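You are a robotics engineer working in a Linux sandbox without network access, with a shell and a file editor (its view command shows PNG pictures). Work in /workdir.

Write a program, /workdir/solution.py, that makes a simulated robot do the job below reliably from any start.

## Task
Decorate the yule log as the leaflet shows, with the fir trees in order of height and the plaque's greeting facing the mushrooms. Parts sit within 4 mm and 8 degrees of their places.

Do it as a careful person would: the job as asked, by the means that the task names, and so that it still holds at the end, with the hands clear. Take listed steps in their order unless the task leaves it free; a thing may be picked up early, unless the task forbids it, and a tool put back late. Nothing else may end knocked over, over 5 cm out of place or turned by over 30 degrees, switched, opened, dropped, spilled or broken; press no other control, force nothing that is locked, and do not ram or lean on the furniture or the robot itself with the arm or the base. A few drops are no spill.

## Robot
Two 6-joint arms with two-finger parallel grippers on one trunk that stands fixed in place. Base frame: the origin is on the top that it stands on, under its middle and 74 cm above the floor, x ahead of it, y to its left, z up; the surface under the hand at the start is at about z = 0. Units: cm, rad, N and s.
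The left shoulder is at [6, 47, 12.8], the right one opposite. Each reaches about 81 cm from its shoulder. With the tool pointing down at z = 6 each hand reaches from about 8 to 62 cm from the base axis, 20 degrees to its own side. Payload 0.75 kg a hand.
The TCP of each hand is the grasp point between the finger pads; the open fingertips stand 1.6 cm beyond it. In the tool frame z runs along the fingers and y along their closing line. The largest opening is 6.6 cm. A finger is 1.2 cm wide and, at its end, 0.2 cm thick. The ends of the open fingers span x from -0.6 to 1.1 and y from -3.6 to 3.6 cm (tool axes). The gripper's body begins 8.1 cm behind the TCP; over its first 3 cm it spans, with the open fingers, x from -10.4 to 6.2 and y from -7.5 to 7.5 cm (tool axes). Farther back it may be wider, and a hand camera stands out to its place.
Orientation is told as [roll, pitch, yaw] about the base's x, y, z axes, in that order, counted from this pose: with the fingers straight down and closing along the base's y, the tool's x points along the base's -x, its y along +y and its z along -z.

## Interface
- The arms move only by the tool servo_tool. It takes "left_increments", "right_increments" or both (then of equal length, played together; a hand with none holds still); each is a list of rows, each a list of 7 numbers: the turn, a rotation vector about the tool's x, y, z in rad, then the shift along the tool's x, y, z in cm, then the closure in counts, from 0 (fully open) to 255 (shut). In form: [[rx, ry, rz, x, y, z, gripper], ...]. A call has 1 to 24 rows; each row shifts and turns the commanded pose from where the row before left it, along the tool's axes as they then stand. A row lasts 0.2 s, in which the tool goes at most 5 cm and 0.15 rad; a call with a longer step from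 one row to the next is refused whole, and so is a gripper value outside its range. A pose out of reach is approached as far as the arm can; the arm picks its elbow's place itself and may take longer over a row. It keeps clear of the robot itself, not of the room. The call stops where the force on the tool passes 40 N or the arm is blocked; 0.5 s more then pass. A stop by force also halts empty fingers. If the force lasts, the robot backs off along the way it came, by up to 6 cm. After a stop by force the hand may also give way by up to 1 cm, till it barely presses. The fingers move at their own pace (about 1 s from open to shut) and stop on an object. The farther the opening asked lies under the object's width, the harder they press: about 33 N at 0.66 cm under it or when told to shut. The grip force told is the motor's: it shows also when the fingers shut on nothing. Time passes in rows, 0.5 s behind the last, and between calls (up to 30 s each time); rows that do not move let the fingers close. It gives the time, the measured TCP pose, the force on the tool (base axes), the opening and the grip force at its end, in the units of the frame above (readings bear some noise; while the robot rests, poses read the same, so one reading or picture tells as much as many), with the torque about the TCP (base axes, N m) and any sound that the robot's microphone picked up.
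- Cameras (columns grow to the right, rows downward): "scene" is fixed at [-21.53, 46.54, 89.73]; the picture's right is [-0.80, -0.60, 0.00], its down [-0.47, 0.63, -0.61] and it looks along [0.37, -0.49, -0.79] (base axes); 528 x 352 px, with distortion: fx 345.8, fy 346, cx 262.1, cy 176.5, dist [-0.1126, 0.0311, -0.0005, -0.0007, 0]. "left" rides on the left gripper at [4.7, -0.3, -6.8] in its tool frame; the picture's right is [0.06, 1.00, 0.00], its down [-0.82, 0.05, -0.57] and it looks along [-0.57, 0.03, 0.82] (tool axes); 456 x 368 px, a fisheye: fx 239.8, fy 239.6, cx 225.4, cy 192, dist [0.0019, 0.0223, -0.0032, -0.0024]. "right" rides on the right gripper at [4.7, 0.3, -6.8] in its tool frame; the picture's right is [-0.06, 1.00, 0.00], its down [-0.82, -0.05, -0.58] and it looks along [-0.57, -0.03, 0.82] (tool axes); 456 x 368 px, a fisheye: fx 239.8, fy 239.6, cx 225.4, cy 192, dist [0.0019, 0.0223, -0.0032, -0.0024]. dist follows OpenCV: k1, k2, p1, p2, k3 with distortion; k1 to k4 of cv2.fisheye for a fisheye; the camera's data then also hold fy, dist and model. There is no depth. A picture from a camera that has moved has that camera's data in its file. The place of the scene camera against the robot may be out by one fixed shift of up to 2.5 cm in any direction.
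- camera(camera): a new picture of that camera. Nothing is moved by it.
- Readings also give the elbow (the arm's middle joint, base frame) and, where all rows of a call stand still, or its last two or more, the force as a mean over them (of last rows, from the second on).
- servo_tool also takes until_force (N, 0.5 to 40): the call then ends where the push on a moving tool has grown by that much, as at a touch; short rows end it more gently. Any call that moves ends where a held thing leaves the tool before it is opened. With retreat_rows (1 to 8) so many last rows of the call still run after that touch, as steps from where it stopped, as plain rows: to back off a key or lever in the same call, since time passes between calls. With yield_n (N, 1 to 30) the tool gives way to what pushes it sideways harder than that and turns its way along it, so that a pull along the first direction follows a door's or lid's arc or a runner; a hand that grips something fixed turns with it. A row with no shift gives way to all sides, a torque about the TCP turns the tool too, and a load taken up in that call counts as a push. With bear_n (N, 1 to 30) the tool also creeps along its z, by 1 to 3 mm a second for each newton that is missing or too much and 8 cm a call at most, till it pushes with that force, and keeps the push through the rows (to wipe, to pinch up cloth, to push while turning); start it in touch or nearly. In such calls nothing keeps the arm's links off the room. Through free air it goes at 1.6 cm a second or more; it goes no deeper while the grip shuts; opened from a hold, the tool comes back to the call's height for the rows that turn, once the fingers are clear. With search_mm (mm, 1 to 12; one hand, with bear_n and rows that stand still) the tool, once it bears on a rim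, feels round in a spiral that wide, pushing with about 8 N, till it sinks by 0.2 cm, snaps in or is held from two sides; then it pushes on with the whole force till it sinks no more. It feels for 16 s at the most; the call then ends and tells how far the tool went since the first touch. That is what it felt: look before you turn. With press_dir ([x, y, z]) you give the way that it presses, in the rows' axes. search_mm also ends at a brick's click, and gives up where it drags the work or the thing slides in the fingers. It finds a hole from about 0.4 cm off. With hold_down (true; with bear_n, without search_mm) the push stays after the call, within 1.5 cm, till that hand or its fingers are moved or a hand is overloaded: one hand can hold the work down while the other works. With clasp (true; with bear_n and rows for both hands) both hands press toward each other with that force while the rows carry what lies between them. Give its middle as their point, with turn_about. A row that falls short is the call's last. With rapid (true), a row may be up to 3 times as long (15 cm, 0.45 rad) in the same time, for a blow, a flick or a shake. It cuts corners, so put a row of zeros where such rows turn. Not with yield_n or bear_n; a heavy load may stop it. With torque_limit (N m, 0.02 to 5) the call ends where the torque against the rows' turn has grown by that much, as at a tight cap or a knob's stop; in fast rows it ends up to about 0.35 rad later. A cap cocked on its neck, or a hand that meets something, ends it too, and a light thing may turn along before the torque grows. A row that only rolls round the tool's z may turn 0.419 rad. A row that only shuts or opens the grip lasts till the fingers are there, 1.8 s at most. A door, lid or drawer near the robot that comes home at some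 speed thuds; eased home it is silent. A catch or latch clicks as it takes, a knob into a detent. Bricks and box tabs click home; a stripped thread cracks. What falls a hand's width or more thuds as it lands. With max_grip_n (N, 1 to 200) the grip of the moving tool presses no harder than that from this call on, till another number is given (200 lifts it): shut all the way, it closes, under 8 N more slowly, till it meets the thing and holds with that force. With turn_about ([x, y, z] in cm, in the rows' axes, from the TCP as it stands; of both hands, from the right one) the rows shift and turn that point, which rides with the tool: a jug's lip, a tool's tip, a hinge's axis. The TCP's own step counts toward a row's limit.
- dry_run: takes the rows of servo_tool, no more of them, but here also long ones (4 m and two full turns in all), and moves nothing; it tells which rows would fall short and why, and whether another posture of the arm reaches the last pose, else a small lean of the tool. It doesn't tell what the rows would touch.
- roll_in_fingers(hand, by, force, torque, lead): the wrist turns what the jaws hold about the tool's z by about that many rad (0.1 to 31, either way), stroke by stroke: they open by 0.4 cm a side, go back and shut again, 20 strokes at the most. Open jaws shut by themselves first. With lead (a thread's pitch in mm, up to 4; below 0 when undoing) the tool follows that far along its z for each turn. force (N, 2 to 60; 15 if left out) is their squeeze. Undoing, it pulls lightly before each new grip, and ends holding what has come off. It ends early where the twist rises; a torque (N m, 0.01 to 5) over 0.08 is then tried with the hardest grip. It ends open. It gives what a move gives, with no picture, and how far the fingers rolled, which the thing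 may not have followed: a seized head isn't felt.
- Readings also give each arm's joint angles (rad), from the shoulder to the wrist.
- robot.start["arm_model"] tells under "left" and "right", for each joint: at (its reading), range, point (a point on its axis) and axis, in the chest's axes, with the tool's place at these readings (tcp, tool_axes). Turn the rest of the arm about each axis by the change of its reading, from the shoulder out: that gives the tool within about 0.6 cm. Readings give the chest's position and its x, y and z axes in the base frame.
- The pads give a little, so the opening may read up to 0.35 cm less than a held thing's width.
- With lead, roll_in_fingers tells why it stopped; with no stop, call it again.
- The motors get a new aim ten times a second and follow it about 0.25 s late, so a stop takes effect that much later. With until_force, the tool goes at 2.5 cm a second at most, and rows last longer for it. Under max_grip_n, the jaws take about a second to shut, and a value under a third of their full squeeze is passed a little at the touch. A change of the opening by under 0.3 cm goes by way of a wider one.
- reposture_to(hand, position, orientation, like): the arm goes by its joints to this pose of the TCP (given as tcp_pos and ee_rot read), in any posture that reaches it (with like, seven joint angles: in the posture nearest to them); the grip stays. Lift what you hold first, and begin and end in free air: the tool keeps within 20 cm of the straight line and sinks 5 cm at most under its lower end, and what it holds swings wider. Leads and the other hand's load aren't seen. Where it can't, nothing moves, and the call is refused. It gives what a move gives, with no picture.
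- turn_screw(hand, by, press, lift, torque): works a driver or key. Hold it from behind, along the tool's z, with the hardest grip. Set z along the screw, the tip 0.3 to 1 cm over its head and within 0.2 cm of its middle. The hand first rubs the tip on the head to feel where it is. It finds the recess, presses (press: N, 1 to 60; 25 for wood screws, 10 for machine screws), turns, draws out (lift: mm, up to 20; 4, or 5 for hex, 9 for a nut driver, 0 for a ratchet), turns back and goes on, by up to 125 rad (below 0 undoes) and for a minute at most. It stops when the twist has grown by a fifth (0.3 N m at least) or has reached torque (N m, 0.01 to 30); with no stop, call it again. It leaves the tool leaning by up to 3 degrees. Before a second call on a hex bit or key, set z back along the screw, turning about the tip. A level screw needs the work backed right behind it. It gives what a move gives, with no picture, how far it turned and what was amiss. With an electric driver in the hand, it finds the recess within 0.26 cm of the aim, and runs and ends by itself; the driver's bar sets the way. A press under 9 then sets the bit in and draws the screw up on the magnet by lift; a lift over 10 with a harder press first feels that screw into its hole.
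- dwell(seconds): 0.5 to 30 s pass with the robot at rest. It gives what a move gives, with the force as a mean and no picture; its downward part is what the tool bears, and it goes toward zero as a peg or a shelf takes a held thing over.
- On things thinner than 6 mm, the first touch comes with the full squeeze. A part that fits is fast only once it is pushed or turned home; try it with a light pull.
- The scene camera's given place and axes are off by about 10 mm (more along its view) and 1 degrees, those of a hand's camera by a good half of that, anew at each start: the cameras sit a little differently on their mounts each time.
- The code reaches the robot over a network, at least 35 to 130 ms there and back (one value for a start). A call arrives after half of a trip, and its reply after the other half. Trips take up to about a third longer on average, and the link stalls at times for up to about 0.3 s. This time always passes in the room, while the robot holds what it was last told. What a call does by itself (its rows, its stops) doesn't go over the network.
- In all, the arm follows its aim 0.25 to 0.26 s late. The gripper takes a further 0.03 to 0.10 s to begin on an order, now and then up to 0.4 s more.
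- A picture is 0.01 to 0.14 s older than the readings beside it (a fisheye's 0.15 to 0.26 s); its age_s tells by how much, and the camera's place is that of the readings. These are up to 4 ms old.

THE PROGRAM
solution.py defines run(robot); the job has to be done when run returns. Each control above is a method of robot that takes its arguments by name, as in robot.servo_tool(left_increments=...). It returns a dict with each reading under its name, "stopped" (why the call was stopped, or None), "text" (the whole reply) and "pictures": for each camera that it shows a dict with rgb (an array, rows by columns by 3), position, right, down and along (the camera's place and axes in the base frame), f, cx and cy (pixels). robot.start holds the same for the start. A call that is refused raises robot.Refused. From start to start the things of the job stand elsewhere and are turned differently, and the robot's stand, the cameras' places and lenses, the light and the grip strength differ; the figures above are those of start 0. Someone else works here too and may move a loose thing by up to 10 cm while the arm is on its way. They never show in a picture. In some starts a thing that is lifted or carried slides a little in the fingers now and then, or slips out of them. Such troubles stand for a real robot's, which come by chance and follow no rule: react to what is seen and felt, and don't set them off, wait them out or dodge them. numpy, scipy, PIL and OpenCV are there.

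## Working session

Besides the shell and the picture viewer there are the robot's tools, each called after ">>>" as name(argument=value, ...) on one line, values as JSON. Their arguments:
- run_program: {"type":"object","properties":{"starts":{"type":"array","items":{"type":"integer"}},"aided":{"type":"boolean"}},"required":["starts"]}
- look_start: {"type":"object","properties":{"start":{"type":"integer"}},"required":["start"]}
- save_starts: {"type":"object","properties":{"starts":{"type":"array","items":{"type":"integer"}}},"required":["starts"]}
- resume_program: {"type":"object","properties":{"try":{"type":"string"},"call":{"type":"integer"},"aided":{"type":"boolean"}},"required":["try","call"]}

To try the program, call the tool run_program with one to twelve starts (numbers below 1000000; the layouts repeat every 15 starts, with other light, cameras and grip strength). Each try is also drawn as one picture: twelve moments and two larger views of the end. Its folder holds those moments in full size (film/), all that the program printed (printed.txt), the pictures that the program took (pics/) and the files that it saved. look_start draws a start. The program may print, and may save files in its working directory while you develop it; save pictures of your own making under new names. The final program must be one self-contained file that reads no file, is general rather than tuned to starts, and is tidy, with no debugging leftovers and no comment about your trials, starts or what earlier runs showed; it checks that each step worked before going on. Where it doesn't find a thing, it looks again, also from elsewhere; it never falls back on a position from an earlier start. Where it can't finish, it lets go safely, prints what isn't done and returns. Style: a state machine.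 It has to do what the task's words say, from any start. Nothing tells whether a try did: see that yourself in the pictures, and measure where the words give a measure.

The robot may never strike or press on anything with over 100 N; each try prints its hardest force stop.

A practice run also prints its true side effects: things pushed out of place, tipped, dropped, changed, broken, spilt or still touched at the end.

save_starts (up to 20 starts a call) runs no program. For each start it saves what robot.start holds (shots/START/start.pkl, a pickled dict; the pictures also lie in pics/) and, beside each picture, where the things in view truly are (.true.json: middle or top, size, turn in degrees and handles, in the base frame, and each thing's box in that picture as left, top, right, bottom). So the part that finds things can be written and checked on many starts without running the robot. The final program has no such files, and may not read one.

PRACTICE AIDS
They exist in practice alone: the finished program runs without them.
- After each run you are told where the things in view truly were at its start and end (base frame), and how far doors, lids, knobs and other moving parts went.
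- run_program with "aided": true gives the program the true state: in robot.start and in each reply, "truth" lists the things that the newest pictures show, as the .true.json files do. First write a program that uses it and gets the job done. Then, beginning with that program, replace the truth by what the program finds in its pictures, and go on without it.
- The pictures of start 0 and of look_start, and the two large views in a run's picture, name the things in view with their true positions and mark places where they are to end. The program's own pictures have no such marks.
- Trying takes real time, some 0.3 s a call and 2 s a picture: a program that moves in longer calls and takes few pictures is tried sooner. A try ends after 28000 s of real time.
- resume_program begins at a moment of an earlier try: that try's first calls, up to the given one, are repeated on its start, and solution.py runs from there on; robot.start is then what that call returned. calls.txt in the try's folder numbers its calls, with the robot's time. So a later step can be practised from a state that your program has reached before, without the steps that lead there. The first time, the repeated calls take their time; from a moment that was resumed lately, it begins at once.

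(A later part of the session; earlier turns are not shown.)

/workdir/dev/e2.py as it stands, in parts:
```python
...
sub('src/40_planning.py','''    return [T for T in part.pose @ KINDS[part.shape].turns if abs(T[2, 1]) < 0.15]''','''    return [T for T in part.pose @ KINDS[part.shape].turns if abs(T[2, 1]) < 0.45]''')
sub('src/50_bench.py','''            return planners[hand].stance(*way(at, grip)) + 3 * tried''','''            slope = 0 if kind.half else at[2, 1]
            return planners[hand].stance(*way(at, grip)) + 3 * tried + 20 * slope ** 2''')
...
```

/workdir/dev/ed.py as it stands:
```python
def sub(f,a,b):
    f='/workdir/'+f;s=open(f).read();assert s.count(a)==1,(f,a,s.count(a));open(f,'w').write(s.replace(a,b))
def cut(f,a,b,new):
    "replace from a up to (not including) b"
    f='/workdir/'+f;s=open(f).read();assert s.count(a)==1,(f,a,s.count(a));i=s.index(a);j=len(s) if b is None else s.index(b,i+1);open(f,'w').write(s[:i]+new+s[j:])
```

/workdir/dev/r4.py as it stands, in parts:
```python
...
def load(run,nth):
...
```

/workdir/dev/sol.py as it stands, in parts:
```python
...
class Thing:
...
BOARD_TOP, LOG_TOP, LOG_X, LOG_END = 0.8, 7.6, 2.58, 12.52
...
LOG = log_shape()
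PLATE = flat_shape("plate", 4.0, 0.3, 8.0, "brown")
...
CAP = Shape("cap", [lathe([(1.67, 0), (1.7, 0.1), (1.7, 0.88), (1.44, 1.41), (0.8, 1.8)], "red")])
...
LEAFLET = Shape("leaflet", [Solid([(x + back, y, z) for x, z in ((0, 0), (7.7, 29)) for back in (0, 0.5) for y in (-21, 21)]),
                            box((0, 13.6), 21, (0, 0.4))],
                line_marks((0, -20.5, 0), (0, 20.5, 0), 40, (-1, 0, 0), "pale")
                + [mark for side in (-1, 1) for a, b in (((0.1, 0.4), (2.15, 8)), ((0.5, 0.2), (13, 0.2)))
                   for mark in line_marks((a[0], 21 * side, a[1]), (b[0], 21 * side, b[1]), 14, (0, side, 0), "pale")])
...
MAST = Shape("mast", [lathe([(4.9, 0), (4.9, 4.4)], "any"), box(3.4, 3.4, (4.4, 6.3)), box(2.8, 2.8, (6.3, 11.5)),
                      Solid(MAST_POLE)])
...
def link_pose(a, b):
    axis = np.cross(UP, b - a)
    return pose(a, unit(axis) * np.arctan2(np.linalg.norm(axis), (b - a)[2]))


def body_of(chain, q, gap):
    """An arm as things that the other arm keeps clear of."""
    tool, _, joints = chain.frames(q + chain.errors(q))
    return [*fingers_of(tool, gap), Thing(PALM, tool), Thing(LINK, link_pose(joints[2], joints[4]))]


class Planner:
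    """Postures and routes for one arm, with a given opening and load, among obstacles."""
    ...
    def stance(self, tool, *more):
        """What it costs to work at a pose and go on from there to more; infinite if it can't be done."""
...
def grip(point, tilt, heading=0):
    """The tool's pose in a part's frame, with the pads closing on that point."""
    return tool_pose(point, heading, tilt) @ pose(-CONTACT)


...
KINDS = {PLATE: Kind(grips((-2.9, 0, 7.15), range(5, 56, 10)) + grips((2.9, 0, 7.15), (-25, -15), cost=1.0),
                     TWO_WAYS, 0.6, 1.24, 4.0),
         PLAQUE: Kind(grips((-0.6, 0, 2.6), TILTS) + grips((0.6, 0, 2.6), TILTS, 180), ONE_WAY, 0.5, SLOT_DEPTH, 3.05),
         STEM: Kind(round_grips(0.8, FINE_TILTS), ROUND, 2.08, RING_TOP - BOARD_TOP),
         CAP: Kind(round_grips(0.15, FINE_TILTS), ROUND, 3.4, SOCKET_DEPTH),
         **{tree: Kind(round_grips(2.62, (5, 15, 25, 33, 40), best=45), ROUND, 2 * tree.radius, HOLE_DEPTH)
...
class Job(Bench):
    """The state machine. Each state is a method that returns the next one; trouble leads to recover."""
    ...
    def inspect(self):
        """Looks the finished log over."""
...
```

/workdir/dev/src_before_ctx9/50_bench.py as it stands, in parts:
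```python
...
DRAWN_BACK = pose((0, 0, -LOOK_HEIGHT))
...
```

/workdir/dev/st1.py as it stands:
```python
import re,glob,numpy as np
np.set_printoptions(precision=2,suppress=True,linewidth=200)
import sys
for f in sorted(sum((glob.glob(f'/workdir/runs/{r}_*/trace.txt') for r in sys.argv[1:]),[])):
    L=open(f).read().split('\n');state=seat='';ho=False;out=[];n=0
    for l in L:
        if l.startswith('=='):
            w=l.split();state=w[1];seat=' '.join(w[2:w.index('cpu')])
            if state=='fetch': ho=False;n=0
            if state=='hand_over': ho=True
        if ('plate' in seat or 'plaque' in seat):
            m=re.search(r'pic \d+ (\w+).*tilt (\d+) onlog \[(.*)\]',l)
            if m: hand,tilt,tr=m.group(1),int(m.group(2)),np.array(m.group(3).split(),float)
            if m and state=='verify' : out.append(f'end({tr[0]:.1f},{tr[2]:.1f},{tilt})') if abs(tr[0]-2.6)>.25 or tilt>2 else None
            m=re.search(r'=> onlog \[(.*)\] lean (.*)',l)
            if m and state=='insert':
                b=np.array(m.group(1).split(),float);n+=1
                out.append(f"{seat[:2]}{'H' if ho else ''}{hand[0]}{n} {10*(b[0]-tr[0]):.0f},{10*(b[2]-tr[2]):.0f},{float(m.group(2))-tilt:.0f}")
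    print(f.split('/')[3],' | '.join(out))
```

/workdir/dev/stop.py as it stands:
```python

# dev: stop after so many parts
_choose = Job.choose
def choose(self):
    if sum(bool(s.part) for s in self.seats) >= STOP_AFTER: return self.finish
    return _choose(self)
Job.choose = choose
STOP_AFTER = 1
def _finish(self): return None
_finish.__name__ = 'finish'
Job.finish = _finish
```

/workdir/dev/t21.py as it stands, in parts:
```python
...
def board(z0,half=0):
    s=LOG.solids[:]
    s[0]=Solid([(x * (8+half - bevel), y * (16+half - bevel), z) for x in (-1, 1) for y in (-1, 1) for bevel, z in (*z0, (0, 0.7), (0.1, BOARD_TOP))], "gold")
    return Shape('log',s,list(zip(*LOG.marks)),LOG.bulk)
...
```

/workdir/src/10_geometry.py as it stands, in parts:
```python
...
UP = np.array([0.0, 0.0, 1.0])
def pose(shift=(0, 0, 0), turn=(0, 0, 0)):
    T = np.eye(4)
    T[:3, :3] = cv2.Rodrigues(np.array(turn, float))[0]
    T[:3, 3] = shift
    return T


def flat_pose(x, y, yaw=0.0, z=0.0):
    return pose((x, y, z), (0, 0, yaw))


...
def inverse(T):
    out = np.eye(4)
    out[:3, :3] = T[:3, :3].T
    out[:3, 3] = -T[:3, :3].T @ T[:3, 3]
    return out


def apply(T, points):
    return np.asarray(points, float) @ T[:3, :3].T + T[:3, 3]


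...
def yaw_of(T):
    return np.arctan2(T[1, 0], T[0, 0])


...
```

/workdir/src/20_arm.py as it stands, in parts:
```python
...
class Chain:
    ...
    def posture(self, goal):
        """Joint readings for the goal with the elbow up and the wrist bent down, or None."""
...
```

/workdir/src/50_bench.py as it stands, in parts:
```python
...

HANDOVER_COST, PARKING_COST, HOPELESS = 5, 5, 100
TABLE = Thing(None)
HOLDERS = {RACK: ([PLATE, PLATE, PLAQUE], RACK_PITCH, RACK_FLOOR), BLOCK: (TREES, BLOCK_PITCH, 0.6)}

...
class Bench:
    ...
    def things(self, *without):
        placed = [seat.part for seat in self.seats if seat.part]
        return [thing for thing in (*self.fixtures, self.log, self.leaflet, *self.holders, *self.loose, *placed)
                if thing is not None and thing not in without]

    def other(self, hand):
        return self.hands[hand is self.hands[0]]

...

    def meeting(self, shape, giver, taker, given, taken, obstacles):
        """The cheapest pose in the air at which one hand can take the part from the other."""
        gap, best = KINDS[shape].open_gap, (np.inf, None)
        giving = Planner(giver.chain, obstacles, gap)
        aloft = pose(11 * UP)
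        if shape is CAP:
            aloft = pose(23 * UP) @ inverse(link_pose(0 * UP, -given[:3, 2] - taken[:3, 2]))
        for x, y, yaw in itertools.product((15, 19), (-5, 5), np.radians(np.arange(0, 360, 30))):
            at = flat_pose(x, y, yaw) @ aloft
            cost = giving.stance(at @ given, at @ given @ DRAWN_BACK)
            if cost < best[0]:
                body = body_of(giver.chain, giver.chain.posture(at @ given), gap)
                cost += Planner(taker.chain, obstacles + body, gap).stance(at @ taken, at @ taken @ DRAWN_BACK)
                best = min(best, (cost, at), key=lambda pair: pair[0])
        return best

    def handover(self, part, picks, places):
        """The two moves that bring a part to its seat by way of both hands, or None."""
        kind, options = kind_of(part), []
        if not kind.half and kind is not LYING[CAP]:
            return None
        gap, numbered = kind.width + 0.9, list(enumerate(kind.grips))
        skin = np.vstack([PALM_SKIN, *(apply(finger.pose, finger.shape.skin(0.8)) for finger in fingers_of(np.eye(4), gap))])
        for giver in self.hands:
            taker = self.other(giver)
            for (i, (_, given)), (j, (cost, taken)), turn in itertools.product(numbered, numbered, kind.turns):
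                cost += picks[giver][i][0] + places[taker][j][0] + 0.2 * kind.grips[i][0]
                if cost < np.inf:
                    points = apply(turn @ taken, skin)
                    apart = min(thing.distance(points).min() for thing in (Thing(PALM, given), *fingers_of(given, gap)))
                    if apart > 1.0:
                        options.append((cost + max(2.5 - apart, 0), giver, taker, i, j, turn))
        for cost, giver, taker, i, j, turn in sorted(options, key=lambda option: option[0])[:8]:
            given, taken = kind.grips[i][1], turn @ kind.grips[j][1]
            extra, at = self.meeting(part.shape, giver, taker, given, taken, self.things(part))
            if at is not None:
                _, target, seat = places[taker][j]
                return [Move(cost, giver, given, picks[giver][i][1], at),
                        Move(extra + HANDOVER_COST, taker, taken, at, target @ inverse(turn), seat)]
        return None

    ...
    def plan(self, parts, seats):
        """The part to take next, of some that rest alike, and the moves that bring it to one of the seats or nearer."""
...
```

```bash
cd /workdir; cat src/30_vision.py; cat dev/st2.py
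```

```text
# ---------------------------------------------------------------- seeing

# How far a thing may be from where it is thought to be: three shifts and three turns.
ON_TABLE, IN_VIEW = (0.6, 0.6, 0.12, 0.004, 0.004, 0.05), (0.4, 0.4, 0.2, 0.004, 0.004, 0.02)
IN_PLACE, OUT_OF_PLACE = (0.1, 0.1, 0.08, 0.015, 0.015, 0.015), (0.4, 0.4, 0.5, 0.12, 0.12, 0.08)


class Picture:
    """A picture of a hand's camera, with the colours balanced so that the table is grey."""

    def __init__(self, data, eye, q, gap):
        self.eye, self.q, self.gap = eye, q, gap
        self.raw = data["rgb"].astype(np.float32)
        self.focal, self.centre = np.array([data["f"], data["fy"]]), np.array([data["cx"], data["cy"]])
        self.bend = np.r_[1.0, data["dist"]]
        self.size = np.array(self.raw.shape[1::-1])
        self.refresh()

    def refresh(self):
        """Takes up the camera's present calibration."""
        self.tool = self.eye.chain.true_pose(self.q)
        self.pose = self.tool @ self.eye.mount
        self.fingers = fingers_of(self.tool, self.gap)
        self.rgb = cv2.GaussianBlur(self.raw * self.eye.gain.astype(np.float32), (0, 0), 0.7)
        self.layers = {}

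    def layer(self, colour):
        if colour not in self.layers:
            self.layers[colour] = colour_layer(self.rgb, colour).astype(np.float32)
        return self.layers[colour]

    def project(self, points):
        local = apply(inverse(self.pose), points)
        off = np.hypot(local[..., 0], local[..., 1]) + 1e-9
        angle = np.minimum(np.arctan2(off, local[..., 2]), 1.5)
        scale = angle * np.polyval(self.bend[::-1], angle ** 2) / off
        return self.centre + self.focal * local[..., :2] * scale[..., None]

    def rays(self, pixels):
        flat = (np.asarray(pixels, float) - self.centre) / self.focal
        off = np.linalg.norm(flat, axis=-1, keepdims=True) + 1e-9
        angle = off
        for _ in range(6):
            angle = off / np.polyval(self.bend[::-1], angle ** 2)
        return np.concatenate([flat / off * np.sin(angle), np.cos(angle)], axis=-1) @ self.pose[:3, :3].T

    def on_level(self, pixels, height):
        rays = self.rays(pixels)
        return self.pose[:3, 3] + rays * ((height - self.pose[2, 3]) / np.minimum(rays[..., 2:], -1e-3))

    def shows(self, pixels, margin=4):
        inside = np.all((pixels > margin) & (pixels < self.size - 1 - margin), axis=-1)
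        return inside & (np.linalg.norm(pixels - self.centre, axis=-1) < 250 - margin)

    def first_met(self, pixels, things):
        """The distance, the thing's number and the colour of what each pixel's ray meets first."""
        rays = self.rays(pixels)
        depth, owner = np.full(len(rays), np.inf), np.full(len(rays), -1)
        colour = np.full(len(rays), None)
        for number, thing in enumerate(things):
            eye, local = apply(inverse(thing.pose), self.pose[:3, 3]), rays @ thing.pose[:3, :3]
            for solid in thing.shape.solids:
                met = solid.depth(eye, local)
                nearer = met < depth
                depth[nearer], owner[nearer], colour[nearer] = met[nearer], number, solid.colour
        return depth, owner, colour

    def sees(self, points, things=()):
        """Which points lie in the picture with nothing in front of them."""
        pixels = self.project(points)
        depth = self.first_met(pixels, [*self.fingers, *things])[0]
        return self.shows(pixels) & (depth > np.linalg.norm(points - self.pose[:3, 3], axis=1) - 0.2)


def sample(image, pixels):
    flat = pixels.reshape(-1, pixels.shape[-2], 2).astype(np.float32)
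    values = cv2.remap(image, flat[..., 0], flat[..., 1], cv2.INTER_CUBIC, borderMode=cv2.BORDER_REPLICATE)
    return values.reshape(pixels.shape[:-1] + image.shape[2:])


class Edges:
    """The points on a thing's outline and marks that a picture should show, in the thing's frame."""

    def __init__(self, picture, thing, others=(), spacing=4.0, hidden=True, plain=False):
        self.picture = picture
        eye = apply(inverse(thing.pose), picture.pose[:3, 3])
        parts = [(*solid.outline(eye, spacing / picture.focal[0]), solid.colour)
                 for solid in thing.shape.solids if solid.colour]
        parts = [(*part[:3], np.full(len(part[0]), part[3], object), np.ones(len(part[0]), bool)) for part in parts]
        if thing.shape.marks:
            parts.append((*thing.shape.marks, np.zeros(len(thing.shape.marks[0]), bool)))
        points, tangents, outward, colours, outline = (np.concatenate(column) for column in zip(*parts))
        pixels = picture.project(apply(thing.pose, points))
        along = picture.project(apply(thing.pose, points + 0.01 * tangents)) - pixels
        normals = unit(along[:, ::-1] * (1, -1))
        away = picture.project(apply(thing.pose, points + 0.01 * unit(outward))) - pixels
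        normals *= np.sign((normals * away).sum(axis=1, keepdims=True))
        keep = picture.shows(pixels)
        if hidden and keep.any():
            k = np.flatnonzero(keep)
            things = [thing, *picture.fingers, *others]
            probes = np.concatenate([pixels[k] + by * normals[k] for by in (-1.5, 0.5, 3.0)])
            depth, owner, colour = (v.reshape(3, -1) for v in picture.first_met(probes, things))
            distance = np.linalg.norm(points[k] - eye, axis=1)
            inside = (owner[0] == 0) & (colour[0] == colours[k])
            clear = np.all((depth[1:] > distance - np.where(owner[1:] == 0, 0.9, 0.1)) & (colour[1:] != colours[k]), axis=0)
            clear &= (colours[k] != "not gold") | (colour[2] == "gold")
            open_mark = np.all((depth > distance - 1.2) & ((owner == 0) | (depth > distance)), axis=0)
            keep[k] = np.where(outline[k], inside & clear, open_mark)
        self.points, self.colours = points[keep], np.where(plain, "any", colours[keep])
        self.pixels, self.normals = pixels[keep], normals[keep]
        self.distances = np.linalg.norm(self.points - eye, axis=1)

    def across(self, pixels):
        """Each point's own layer at the given pixels (points along the last axis but one)."""
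        values = np.zeros(pixels.shape[:-1])
        for colour in set(self.colours):
            k = self.colours == colour
            values[..., k] = sample(self.picture.layer(colour), pixels[..., k, :])
        return values

    def measure(self, reach):
        """How many pixels outward, up to reach, each edge truly lies, and whether it was found."""
        if not len(self.points):
            return np.zeros(0), np.zeros(0, bool)
        steps = np.arange(-reach - 3, reach + 3.01, 0.5)
        pixels = self.pixels + steps[:, None, None] * self.normals
        rgb, share = sample(self.picture.rgb, pixels), self.across(pixels)
        slope = np.linalg.norm(rgb[2:] - rgb[:-2], axis=-1)[3:-3]
        fall = np.maximum(share[:-8] - share[8:], share[2:-6] - share[6:-2]) + (self.colours == "any")
        steps = steps[4:-4]
        before, here, after = slope[:-2], slope[1:-1], slope[2:]
        good = (here >= before) & (here >= after) & (here > 2.5) & (fall[1:-1] > 0.25)
        score = good * fall[1:-1] * np.sqrt(here) * np.exp(-0.5 * (steps[1:-1, None] / reach) ** 2)
        best = score.argmax(axis=0), np.arange(len(self.points))
        bend = np.minimum(before[best] - 2 * here[best] + after[best], -1e-6)
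        return steps[1:-1][best[0]] + 0.25 * (before[best] - after[best]) / bend, score[best] > 0

    def agreement(self, poses, slack):
        """For each pose of the thing, from -1 to 1, how well the colours change within slack of its edges."""
        if len(self.points) < 5:
            return np.zeros(len(poses))
        scores, by = [], np.maximum(2.0, 0.8 * slack * self.picture.focal[0] / self.distances)[:, None]
        for chunk in np.array_split(poses, 1 + len(poses) // 2000):
            pixels = self.picture.project(np.einsum("kij,nj->kni", chunk[:, :3, :3], self.points) + chunk[:, None, :3, 3])
            fall = self.across(pixels - by * self.normals) - self.across(pixels + by * self.normals)
            scores.append((fall * self.picture.shows(pixels)).mean(axis=1))
        return np.concatenate(scores)


class Fit:
    """A thing's pose drawn onto its edges in a picture.

    spread says how far the pose may be from the given one, as six deviations or their covariance: shifts and
    turns along the axes of the pivot, which is the thing's own pose if none is given.
    A plain fit takes edges of any colour.
    """

    def __init__(self, picture, thing, spread, reaches=(8, 5, 3, 2), others=(), pivot=None, hidden=True, plain=False):
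        self.picture, self.shape, self.others = picture, thing.shape, others
        self.pivot = thing.pose if pivot is None else pivot
        self.local = inverse(self.pivot) @ thing.pose
        stiffness = np.linalg.inv(spread if np.ndim(spread) == 2 else variances(spread))
        self.twist = np.zeros(6)
        for reach in reaches:
            edges = Edges(picture, Thing(thing.shape, self.moved(self.twist)), others, hidden=hidden, plain=plain)
            offsets, found = edges.measure(reach)
            points, normals = edges.points[found], edges.normals[found]
            seen = edges.pixels[found] + offsets[found, None] * normals

            def misses(twist):
                return ((picture.project(apply(self.moved(twist), points)) - seen) * normals).sum(axis=1)

            miss = misses(self.twist)
            J = np.array([(misses(self.twist + 1e-5 * axis) - miss) / 1e-5 for axis in np.eye(6)]).T
            step = np.zeros(6)
            for scale in np.maximum(reach / np.array([1.0, 2.0, 3.0, 4.0]), 0.5):
                weight = 1 / (1 + ((miss + J @ step) / scale) ** 2) / (2 * scale) ** 2
                self.information = J.T @ (J * weight[:, None])
                self.doubt = np.linalg.inv(self.information + stiffness)
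                step = -self.doubt @ (J.T @ (weight * miss) + stiffness @ self.twist)
            self.twist = self.twist + step
        self.pose = self.moved(self.twist)
        self.from_camera = inverse(picture.pose) @ self.pose
        self.expected = len(edges.points)
        self.matched = int((np.abs(miss + J @ step) < 1.3).sum())
        self.share = self.matched / max(self.expected, 1)

    def moved(self, twist):
        return self.pivot @ from_twist(twist) @ self.local

    def holds(self, count=12, share=0.55):
        """Whether enough of the outline lies on edges of its colour; where sheen spoils that, other edges count too."""
        return self.matched >= count and (self.share >= share or (self.share >= 0.6 * share and self.cover() > 0.8))

    def cover(self):
        """The share of the outline that lies on edges of any colour."""
        offsets, found = Edges(self.picture, Thing(self.shape, self.pose), self.others, plain=True).measure(2)
        return (found & (np.abs(offsets) < 1.3)).sum() / max(len(found), 1)

    def confirmed(self, cover):
        """Whether that share of the outline lies on edges, and enough of those have the thing's colour."""
        coloured = Fit(self.picture, Thing(self.shape, self.pose), IN_PLACE, (2,), self.others)
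        return self.cover() > cover and coloured.holds(6, 0.4)


def fit_either(picture, thing, others, pivot, narrow, wide):
    """The fit, by colours or plain, that lies best on the edges; one in the wide spread has to be clearly better."""
    options = [(Fit(picture, thing, spread, reaches, others, pivot, plain=plain), handicap + 0.015 * plain)
               for spread, reaches, handicap in ((narrow, (7, 4, 3, 2), 0.0), (wide, (14, 10, 6, 4, 3, 2), 0.09))
               for plain in (False, True)]
    return max(options, key=lambda option: option[0].cover() - option[1])[0]


def slid(pictures, thing, reach, step, turns=(0.0,), others=()):
    """The pose, of those slid and turned on the table around the thing's, that suits the pictures best."""
    slides = np.arange(-reach, reach + 1e-6, step)
    best, best_pose = -1.0, thing.pose
    for turn in turns:
        turned = Thing(thing.shape, pose(thing.pose[:3, 3], (0, 0, turn)) @ shifted(thing.pose, -thing.pose[:3, 3]))
        poses = np.array([shifted(turned.pose, (x, y, 0)) for x in slides for y in slides])
        scores = sum(Edges(picture, turned, others, spacing=6.0).agreement(poses, step) for picture in pictures)
        if scores.max() > best:
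            best, best_pose = scores.max(), poses[scores.argmax()]
    return best_pose, best / len(pictures)


def blobs(picture, colour, height, level=0.5):
    """The patches of a colour, largest first, each as its points on the level of that height."""
    mask = cv2.morphologyEx((picture.layer(colour) > level).astype(np.uint8), cv2.MORPH_OPEN, np.ones((3, 3)))
    count, labels, stats, _ = cv2.connectedComponentsWithStats(mask)
    out = []
    for label in 1 + np.argsort(-stats[1:, cv2.CC_STAT_AREA]):
        if stats[label, cv2.CC_STAT_AREA] >= 20:
            out.append(picture.on_level(np.argwhere(labels == label)[:, ::-1], height))
    return out


class Eye:
    """A hand's camera: its place on the hand and its colour balance."""

    MOUNTS = {"left": [4.522, -0.289, -6.846, -0.4932, -0.4657, 1.4595],
              "right": [4.532, 0.29, -6.85, -0.4741, -0.503, 1.574]}

    def __init__(self, name, chain):
        self.name, self.chain = name, chain
        self.mount = from_twist(self.MOUNTS[name])
        self.gain = np.ones(3)

    def calibrate(self, pictures):
        self.balance(pictures)
        self.find_mount(pictures)
        for picture in pictures:
            picture.refresh()

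    def balance(self, pictures):
        """Takes the table, the commonest thing around the robot's foot, for grey."""
        floor = np.array([(x, y, 0) for x in range(0, 24) for y in range(-36, 37)], float)
        colours = np.vstack([sample(p.raw, p.project(floor[p.sees(floor)])[None])[0] for p in pictures
                             if p.sees(floor).any()])
        plain = colours[(np.ptp(colours, axis=1) < 0.25 * colours.max(axis=1)) & (colours.min(axis=1) > 45)]
        self.gain = TABLE_GREY / np.median(plain, axis=0)

    def find_mount(self, pictures):
        """Finds the camera's place on the hand from the open fingers' edges."""
        nominal = from_twist(self.MOUNTS[self.name])
        spread = np.array([0.4, 0.4, 0.5, 0.008, 0.008, 0.008])
        information, pull = np.diag(1 / spread ** 2), np.zeros(6)
        fits = []
        for picture in pictures:
            self.mount = nominal
            picture.refresh()
            fingers = Thing(finger_edges(FULL_GAP), picture.tool)
            fits.append(Fit(picture, fingers, spread, (40, 30, 20, 12, 8, 5, 3, 2, 2), pivot=picture.pose, hidden=False))
        for fit in fits:
            if fit.matched > 0.8 * max(other.matched for other in fits):
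                information += fit.information
                pull += (fit.information + np.diag(1 / spread ** 2)) @ fit.twist
        self.mount = nominal @ inverse(from_twist(np.linalg.solve(information, pull)))
from lib import *
ims=[]
for r in sys.argv[1:]:
    P=trace(r);k=[i for i,p in enumerate(P) if p.d['state']=='hand_over' and p.d['hand']=='right'][0]
    p=P[k];F=[f for f in p.fits if f.shape is PLATE][-1:]
    ims+=[overlay(p,F,(F[0].middle,70,75),2.6,text=f"{r[-3:]} {k}")]
    ims+=[overlay(P[n],[f for f in P[n].fits if f.shape is PLATE][-1:],(180,0,300,240),1.6,text=f"{n} {P[n].d['state']}") for n in (k+1,k+3)]
W=[np.hstack([cv2.resize(i,(int(i.shape[1]*390/i.shape[0]),390)) for i in ims[k:k+3]]) for k in range(0,len(ims),3)]
sheet(W,2)
```

```bash
cd /workdir/dev; python st1.py 046 037 | cut -c1-200; ls ../runs | grep -E "^04[5-7]" | tr '\n' ' '; sed -n 1,80p lib.py | grep -n "def "
```

```text
037_start63 riHr1 2,-0,-0 | lel1 0,-1,-0 | pll1 1,1,-0
037_start64 riHr1 1,-0,-0 | end(2.6,4.8,3) | lel1 1,-0,0 | pll1 1,0,-0
037_start65 riHr1 1,0,-3 | riHr2 1,-1,-0 | lel1 1,-1,-0 | pll1 -1,1,1
037_start66 riHr1 1,-1,-0 | lel1 1,-0,-0 | pll1 0,1,2
037_start67 riHr1 1,-0,-0 | lel1 1,-1,-1 | pll1 0,1,-1
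037_start68 riHr1 1,-1,-0 | lel1 0,-0,-0 | pll1 0,1,0
037_start69 riHr1 1,-1,-0 | lel1 1,-0,-0 | pll1 -141,-0,0 | pll1 0,6,5 | pll2 1,1,-0
037_start70 riHr1 2,-1,-0 | lel1 0,-0,-0 | pll1 -0,1,0
037_start71 riHr1 -6,1,-1 | riHr2 0,-0,-0 | lel1 0,-1,-0 | pll1 -1,1,1 | pll2 -0,1,0
037_start72 riHr1 0,-1,-0 | lel1 1,-1,0 | pll1 -1,1,0
037_start74 riHr1 2,-1,-0 | lel1 0,-1,0 | pll1 -91,0,0 | pll1 -0,2,0
046_start114 riHr1 -6,0,-1 | end(3.4,5.5,10) | lel1 -0,-1,0 | pll1 -141,1,-1 | pll1 -1,1,-0 | rir1 1,-1,1
046_start116 riHr1 1,-1,-0 | end(2.7,4.8,3) | lel1 0,-0,-0 | pll1 -0,1,0
046_start123 riHr1 1,-1,-0 | lel1 0,-0,0 | pll1 -0,0,0
045_start112 045_start113 045_start114 045_start115 045_start116 045_start117 045_start119 045_start120 045_start121 045_start122 045_start123 046_start114 046_start116 046_start123 047_start114 047_start116 047_start123 047_start52 047_start58 047_start60 047_start63 047_start65 047_start66 047_start70 047_start71 047_start74 6:def overlay(p,things,box=None,s=1,others=(),reach=3,hidden=True,text='',gamma=.75):
18:def survey(s,run='007'):
26:def allpts(shape,eye,sp):
30:def bundle(build,G,keys,views,reaches=(3,3,2,2,2),prior=.5):
50:def calibrated(s):
56:def true_things(tr):
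65:def oldrun(run,s):
73:def wire(im,p,t,box=(0,0),s=1,col=(0,255,0)):
80:def layout(s):
```

```bash
cd /workdir/dev; python st2.py 046_start114 046_start123 037_start71 037_start65; echo ok
```

```text
ok
```

View /workdir/view/a.png

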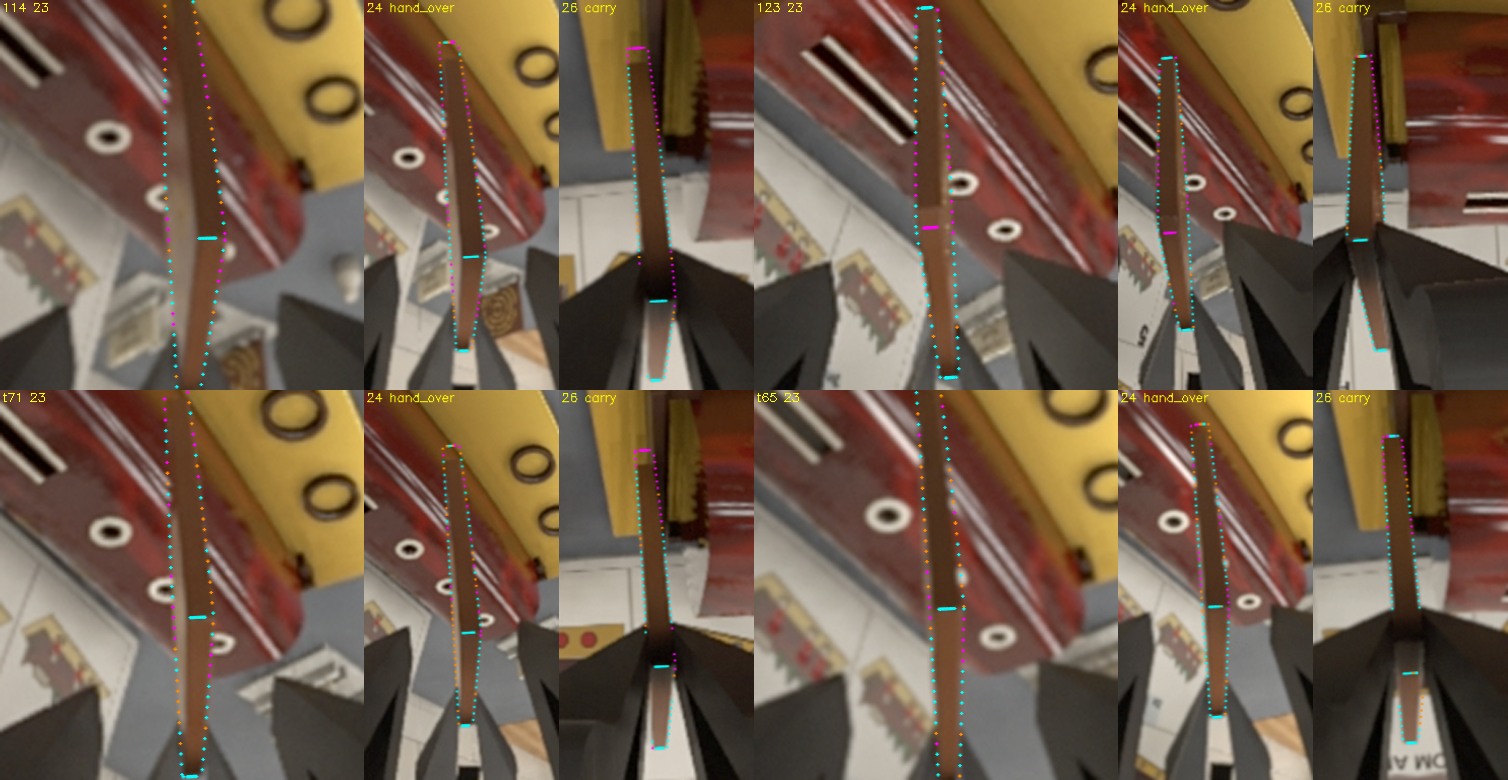

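```bash
cd /workdir/dev; cp -r ../src src_before_bare; python - <<'E'
from ed import *
f='50_bench.py'
import inspect; print(inspect.getsource(sub))
E
cat ed.py; grep -n "^RINGS\|^BOARD_TOP\|^LOG_X\|^PLAQUE\|^PLATE" ../src/*.py
```

```text
def sub(f,a,b):
    f='/workdir/'+f;s=open(f).read();assert s.count(a)==1,(f,a,s.count(a));open(f,'w').write(s.replace(a,b))

def sub(f,a,b):
    f='/workdir/'+f;s=open(f).read();assert s.count(a)==1,(f,a,s.count(a));open(f,'w').write(s.replace(a,b))
def cut(f,a,b,new):
    "replace from a up to (not including) b"
    f='/workdir/'+f;s=open(f).read();assert s.count(a)==1,(f,a,s.count(a));i=s.index(a);j=len(s) if b is None else s.index(b,i+1);open(f,'w').write(s[:i]+new+s[j:])
../src/15_shapes.py:117:BOARD_TOP, LOG_TOP, LOG_X, LOG_END = 0.8, 7.6, 2.58, 12.52
../src/15_shapes.py:119:RINGS, RING_TOP = ((-5.03, 8.515), (-5.335, 2.5), (-5.035, -8.52)), 1.36
../src/15_shapes.py:170:PLATE = flat_shape("plate", 4.0, 0.3, 8.0, "brown")
../src/15_shapes.py:171:PLAQUE = flat_shape("plaque", 3.05, 0.25, 4.2, "ivory")
```

```bash
cd /workdir/dev; python - <<'E'
from ed import *
f='src/50_bench.py'
sub(f,'''HANDOVER_COST, PARKING_COST, HOPELESS = 5, 5, 100
''','''HANDOVER_COST, PARKING_COST, HOPELESS = 5, 5, 100
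MEETING_HEIGHT, MEETING_YAWS, BARE_BOARD = 11, np.radians(np.arange(0, 360, 30)), (-5.6, -3, BOARD_TOP)
''')
cut(f,'    def meeting(self','    def handover(self','''    def meeting(self, shape, giver, taker, given, taken, obstacles, preferred=()):
        """The cheapest pose in the air at which one hand can take the part from the other."""
        gap, best = KINDS[shape].open_gap, (np.inf, None)
        giving = Planner(giver.chain, obstacles, gap)
        aloft = pose(MEETING_HEIGHT * UP)
        if shape is CAP:
            aloft = pose(23 * UP) @ inverse(link_pose(0 * UP, -given[:3, 2] - taken[:3, 2]))
        others = [flat_pose(*place) @ aloft for place in itertools.product((15, 19), (-5, 5), MEETING_YAWS)]
        for cost, at in [(-0.5, at) for at in preferred] + [(0.0, at) for at in others]:
            cost += giving.stance(at @ given, at @ given @ DRAWN_BACK)
            if cost < best[0]:
                body = body_of(giver.chain, giver.chain.posture(at @ given), gap)
                cost += Planner(taker.chain, obstacles + body, gap).stance(at @ taken, at @ taken @ DRAWN_BACK)
                best = min(best, (cost, at), key=lambda pair: pair[0])
        return best

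    def against_board(self, kind, taken):
        """Poses of a flat part in which the taking hand sees its lower corner clearly, against the bare board."""
        eye = apply(taken, (4.5, 0, -9))
        corner = np.array([np.sign(eye[0]) * kind.half, 0, 0])
        behind = corner + (corner - eye) * (MEETING_HEIGHT - BOARD_TOP) / eye[2]
        return [pose(apply(self.log.pose, BARE_BOARD), yaw * UP) @ pose(-behind) for yaw in MEETING_YAWS if kind.half]

''')
sub(f,'''            extra, at = self.meeting(part.shape, giver, taker, given, taken, self.things(part))
''','''            extra, at = self.meeting(part.shape, giver, taker, given, taken, self.things(part),
                                     self.against_board(kind, taken))
''')
E
cd ..; ./build.sh; cd dev; cat > mt2.py <<'E'
from lib import *
import glob
for f in sorted(glob.glob('/workdir/runs/037_*/log.pkl')+glob.glob('/workdir/runs/047_*/log.pkl')):
    D=pickle.load(open(f,'rb'))
    class Fake: start=D['start']
    job=Job(Fake())
    for h in job.hands: h.eye.mount,h.eye.gain,h.chain.calibration=D['cal'][h.name]
    P=[p for p in D['pics'] if p['state']=='fetch'][0];things=[Thing(eval(s),T) for s,T in P['things']]
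    job.log.pose=[t for t in things if t.shape is LOG][0].pose;job.leaflet=[t for t in things if t.shape is LEAFLET][0]
    job.holders=[t for t in things if t.shape in HOLDERS];job.mast.pose=[t for t in things if t.shape is MAST][0].pose
    job.loose=[t for t in things if t.shape in KINDS]
    job.loose+= [Thing(eval(n),T) for n,T in P['fits'][-1:]]
    parts=[p for p in job.loose if p.shape is PLATE]
    part,moves=job.plan(parts,job.steps[0])
    g,t=moves;print(f.split('/')[3],'tilts',np.degrees(np.arccos(-g.grip[2,2])).round(),np.degrees(np.arccos(-t.grip[2,2])).round(),'at',g.target[:3,3],np.degrees(yaw_of(g.target)).round(),round(t.cost,2))
E
python mt2.py
```

```text
037_start63 tilts 55.0 35.0 at [ 9.81 -2.09 11.  ] -120.0 4.72
037_start64 tilts 55.0 35.0 at [10.1  -7.03 11.  ] -120.0 4.7
037_start65 tilts 55.0 35.0 at [ 9.38 -7.34 11.  ] -120.0 4.7
037_start66 tilts 55.0 35.0 at [10.03 -2.11 11.  ] -120.0 4.71
037_start67 tilts 55.0 35.0 at [ 9.07 -7.31 11.  ] -120.0 4.7
037_start68 tilts 25.0 35.0 at [ 9.89 -7.1  11.  ] 60.0 4.66
037_start69 tilts 55.0 35.0 at [ 9.63 -7.1  11.  ] -120.0 4.71
037_start70 tilts 55.0 35.0 at [ 9.79 -7.45 11.  ] -120.0 4.68
037_start71 tilts 55.0 35.0 at [10.08 -7.43 11.  ] -120.0 4.69
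037_start72 tilts 55.0 35.0 at [ 9.46 -7.16 11.  ] -120.0 4.7
037_start74 tilts 55.0 35.0 at [ 9.75 -7.06 11.  ] -120.0 4.71
047_start114 tilts 55.0 35.0 at [ 9.95 -7.09 11.  ] -120.0 4.7
047_start116 tilts 55.0 35.0 at [ 9.91 -7.62 11.  ] -120.0 4.69
047_start123 tilts 55.0 35.0 at [ 9.47 -2.09 11.  ] -120.0 4.72
047_start52 tilts 55.0 35.0 at [ 8.86 -7.33 11.  ] -120.0 4.7
047_start58 tilts 55.0 35.0 at [ 9.94 -7.13 11.  ] -120.0 4.7
047_start60 tilts 55.0 35.0 at [ 9.38 -7.24 11.  ] -120.0 4.7
047_start63 tilts 55.0 35.0 at [ 9.61 -1.99 11.  ] -120.0 4.72
047_start65 tilts 55.0 35.0 at [ 9.43 -7.26 11.  ] -120.0 4.7
047_start66 tilts 55.0 35.0 at [10.04 -2.14 11.  ] -120.0 4.71
047_start70 tilts 55.0 35.0 at [ 9.79 -7.43 11.  ] -120.0 4.68
047_start71 tilts 55.0 35.0 at [10.07 -7.45 11.  ] -120.0 4.69
047_start74 tilts 55.0 35.0 at [ 9.74 -7.06 11.  ] -120.0 4.71
```

```bash
cd /workdir/dev; python - <<'E'
from ed import *
sub('src/50_bench.py','[(-0.5, at) for at in preferred] + [(0.0, at) for at in others]','[(0.0, at) for at in preferred] + [(0.5, at) for at in others]')
E
cd ..; ./build.sh dev/trace.py dev/stop.py
```

```text
(no output)
```

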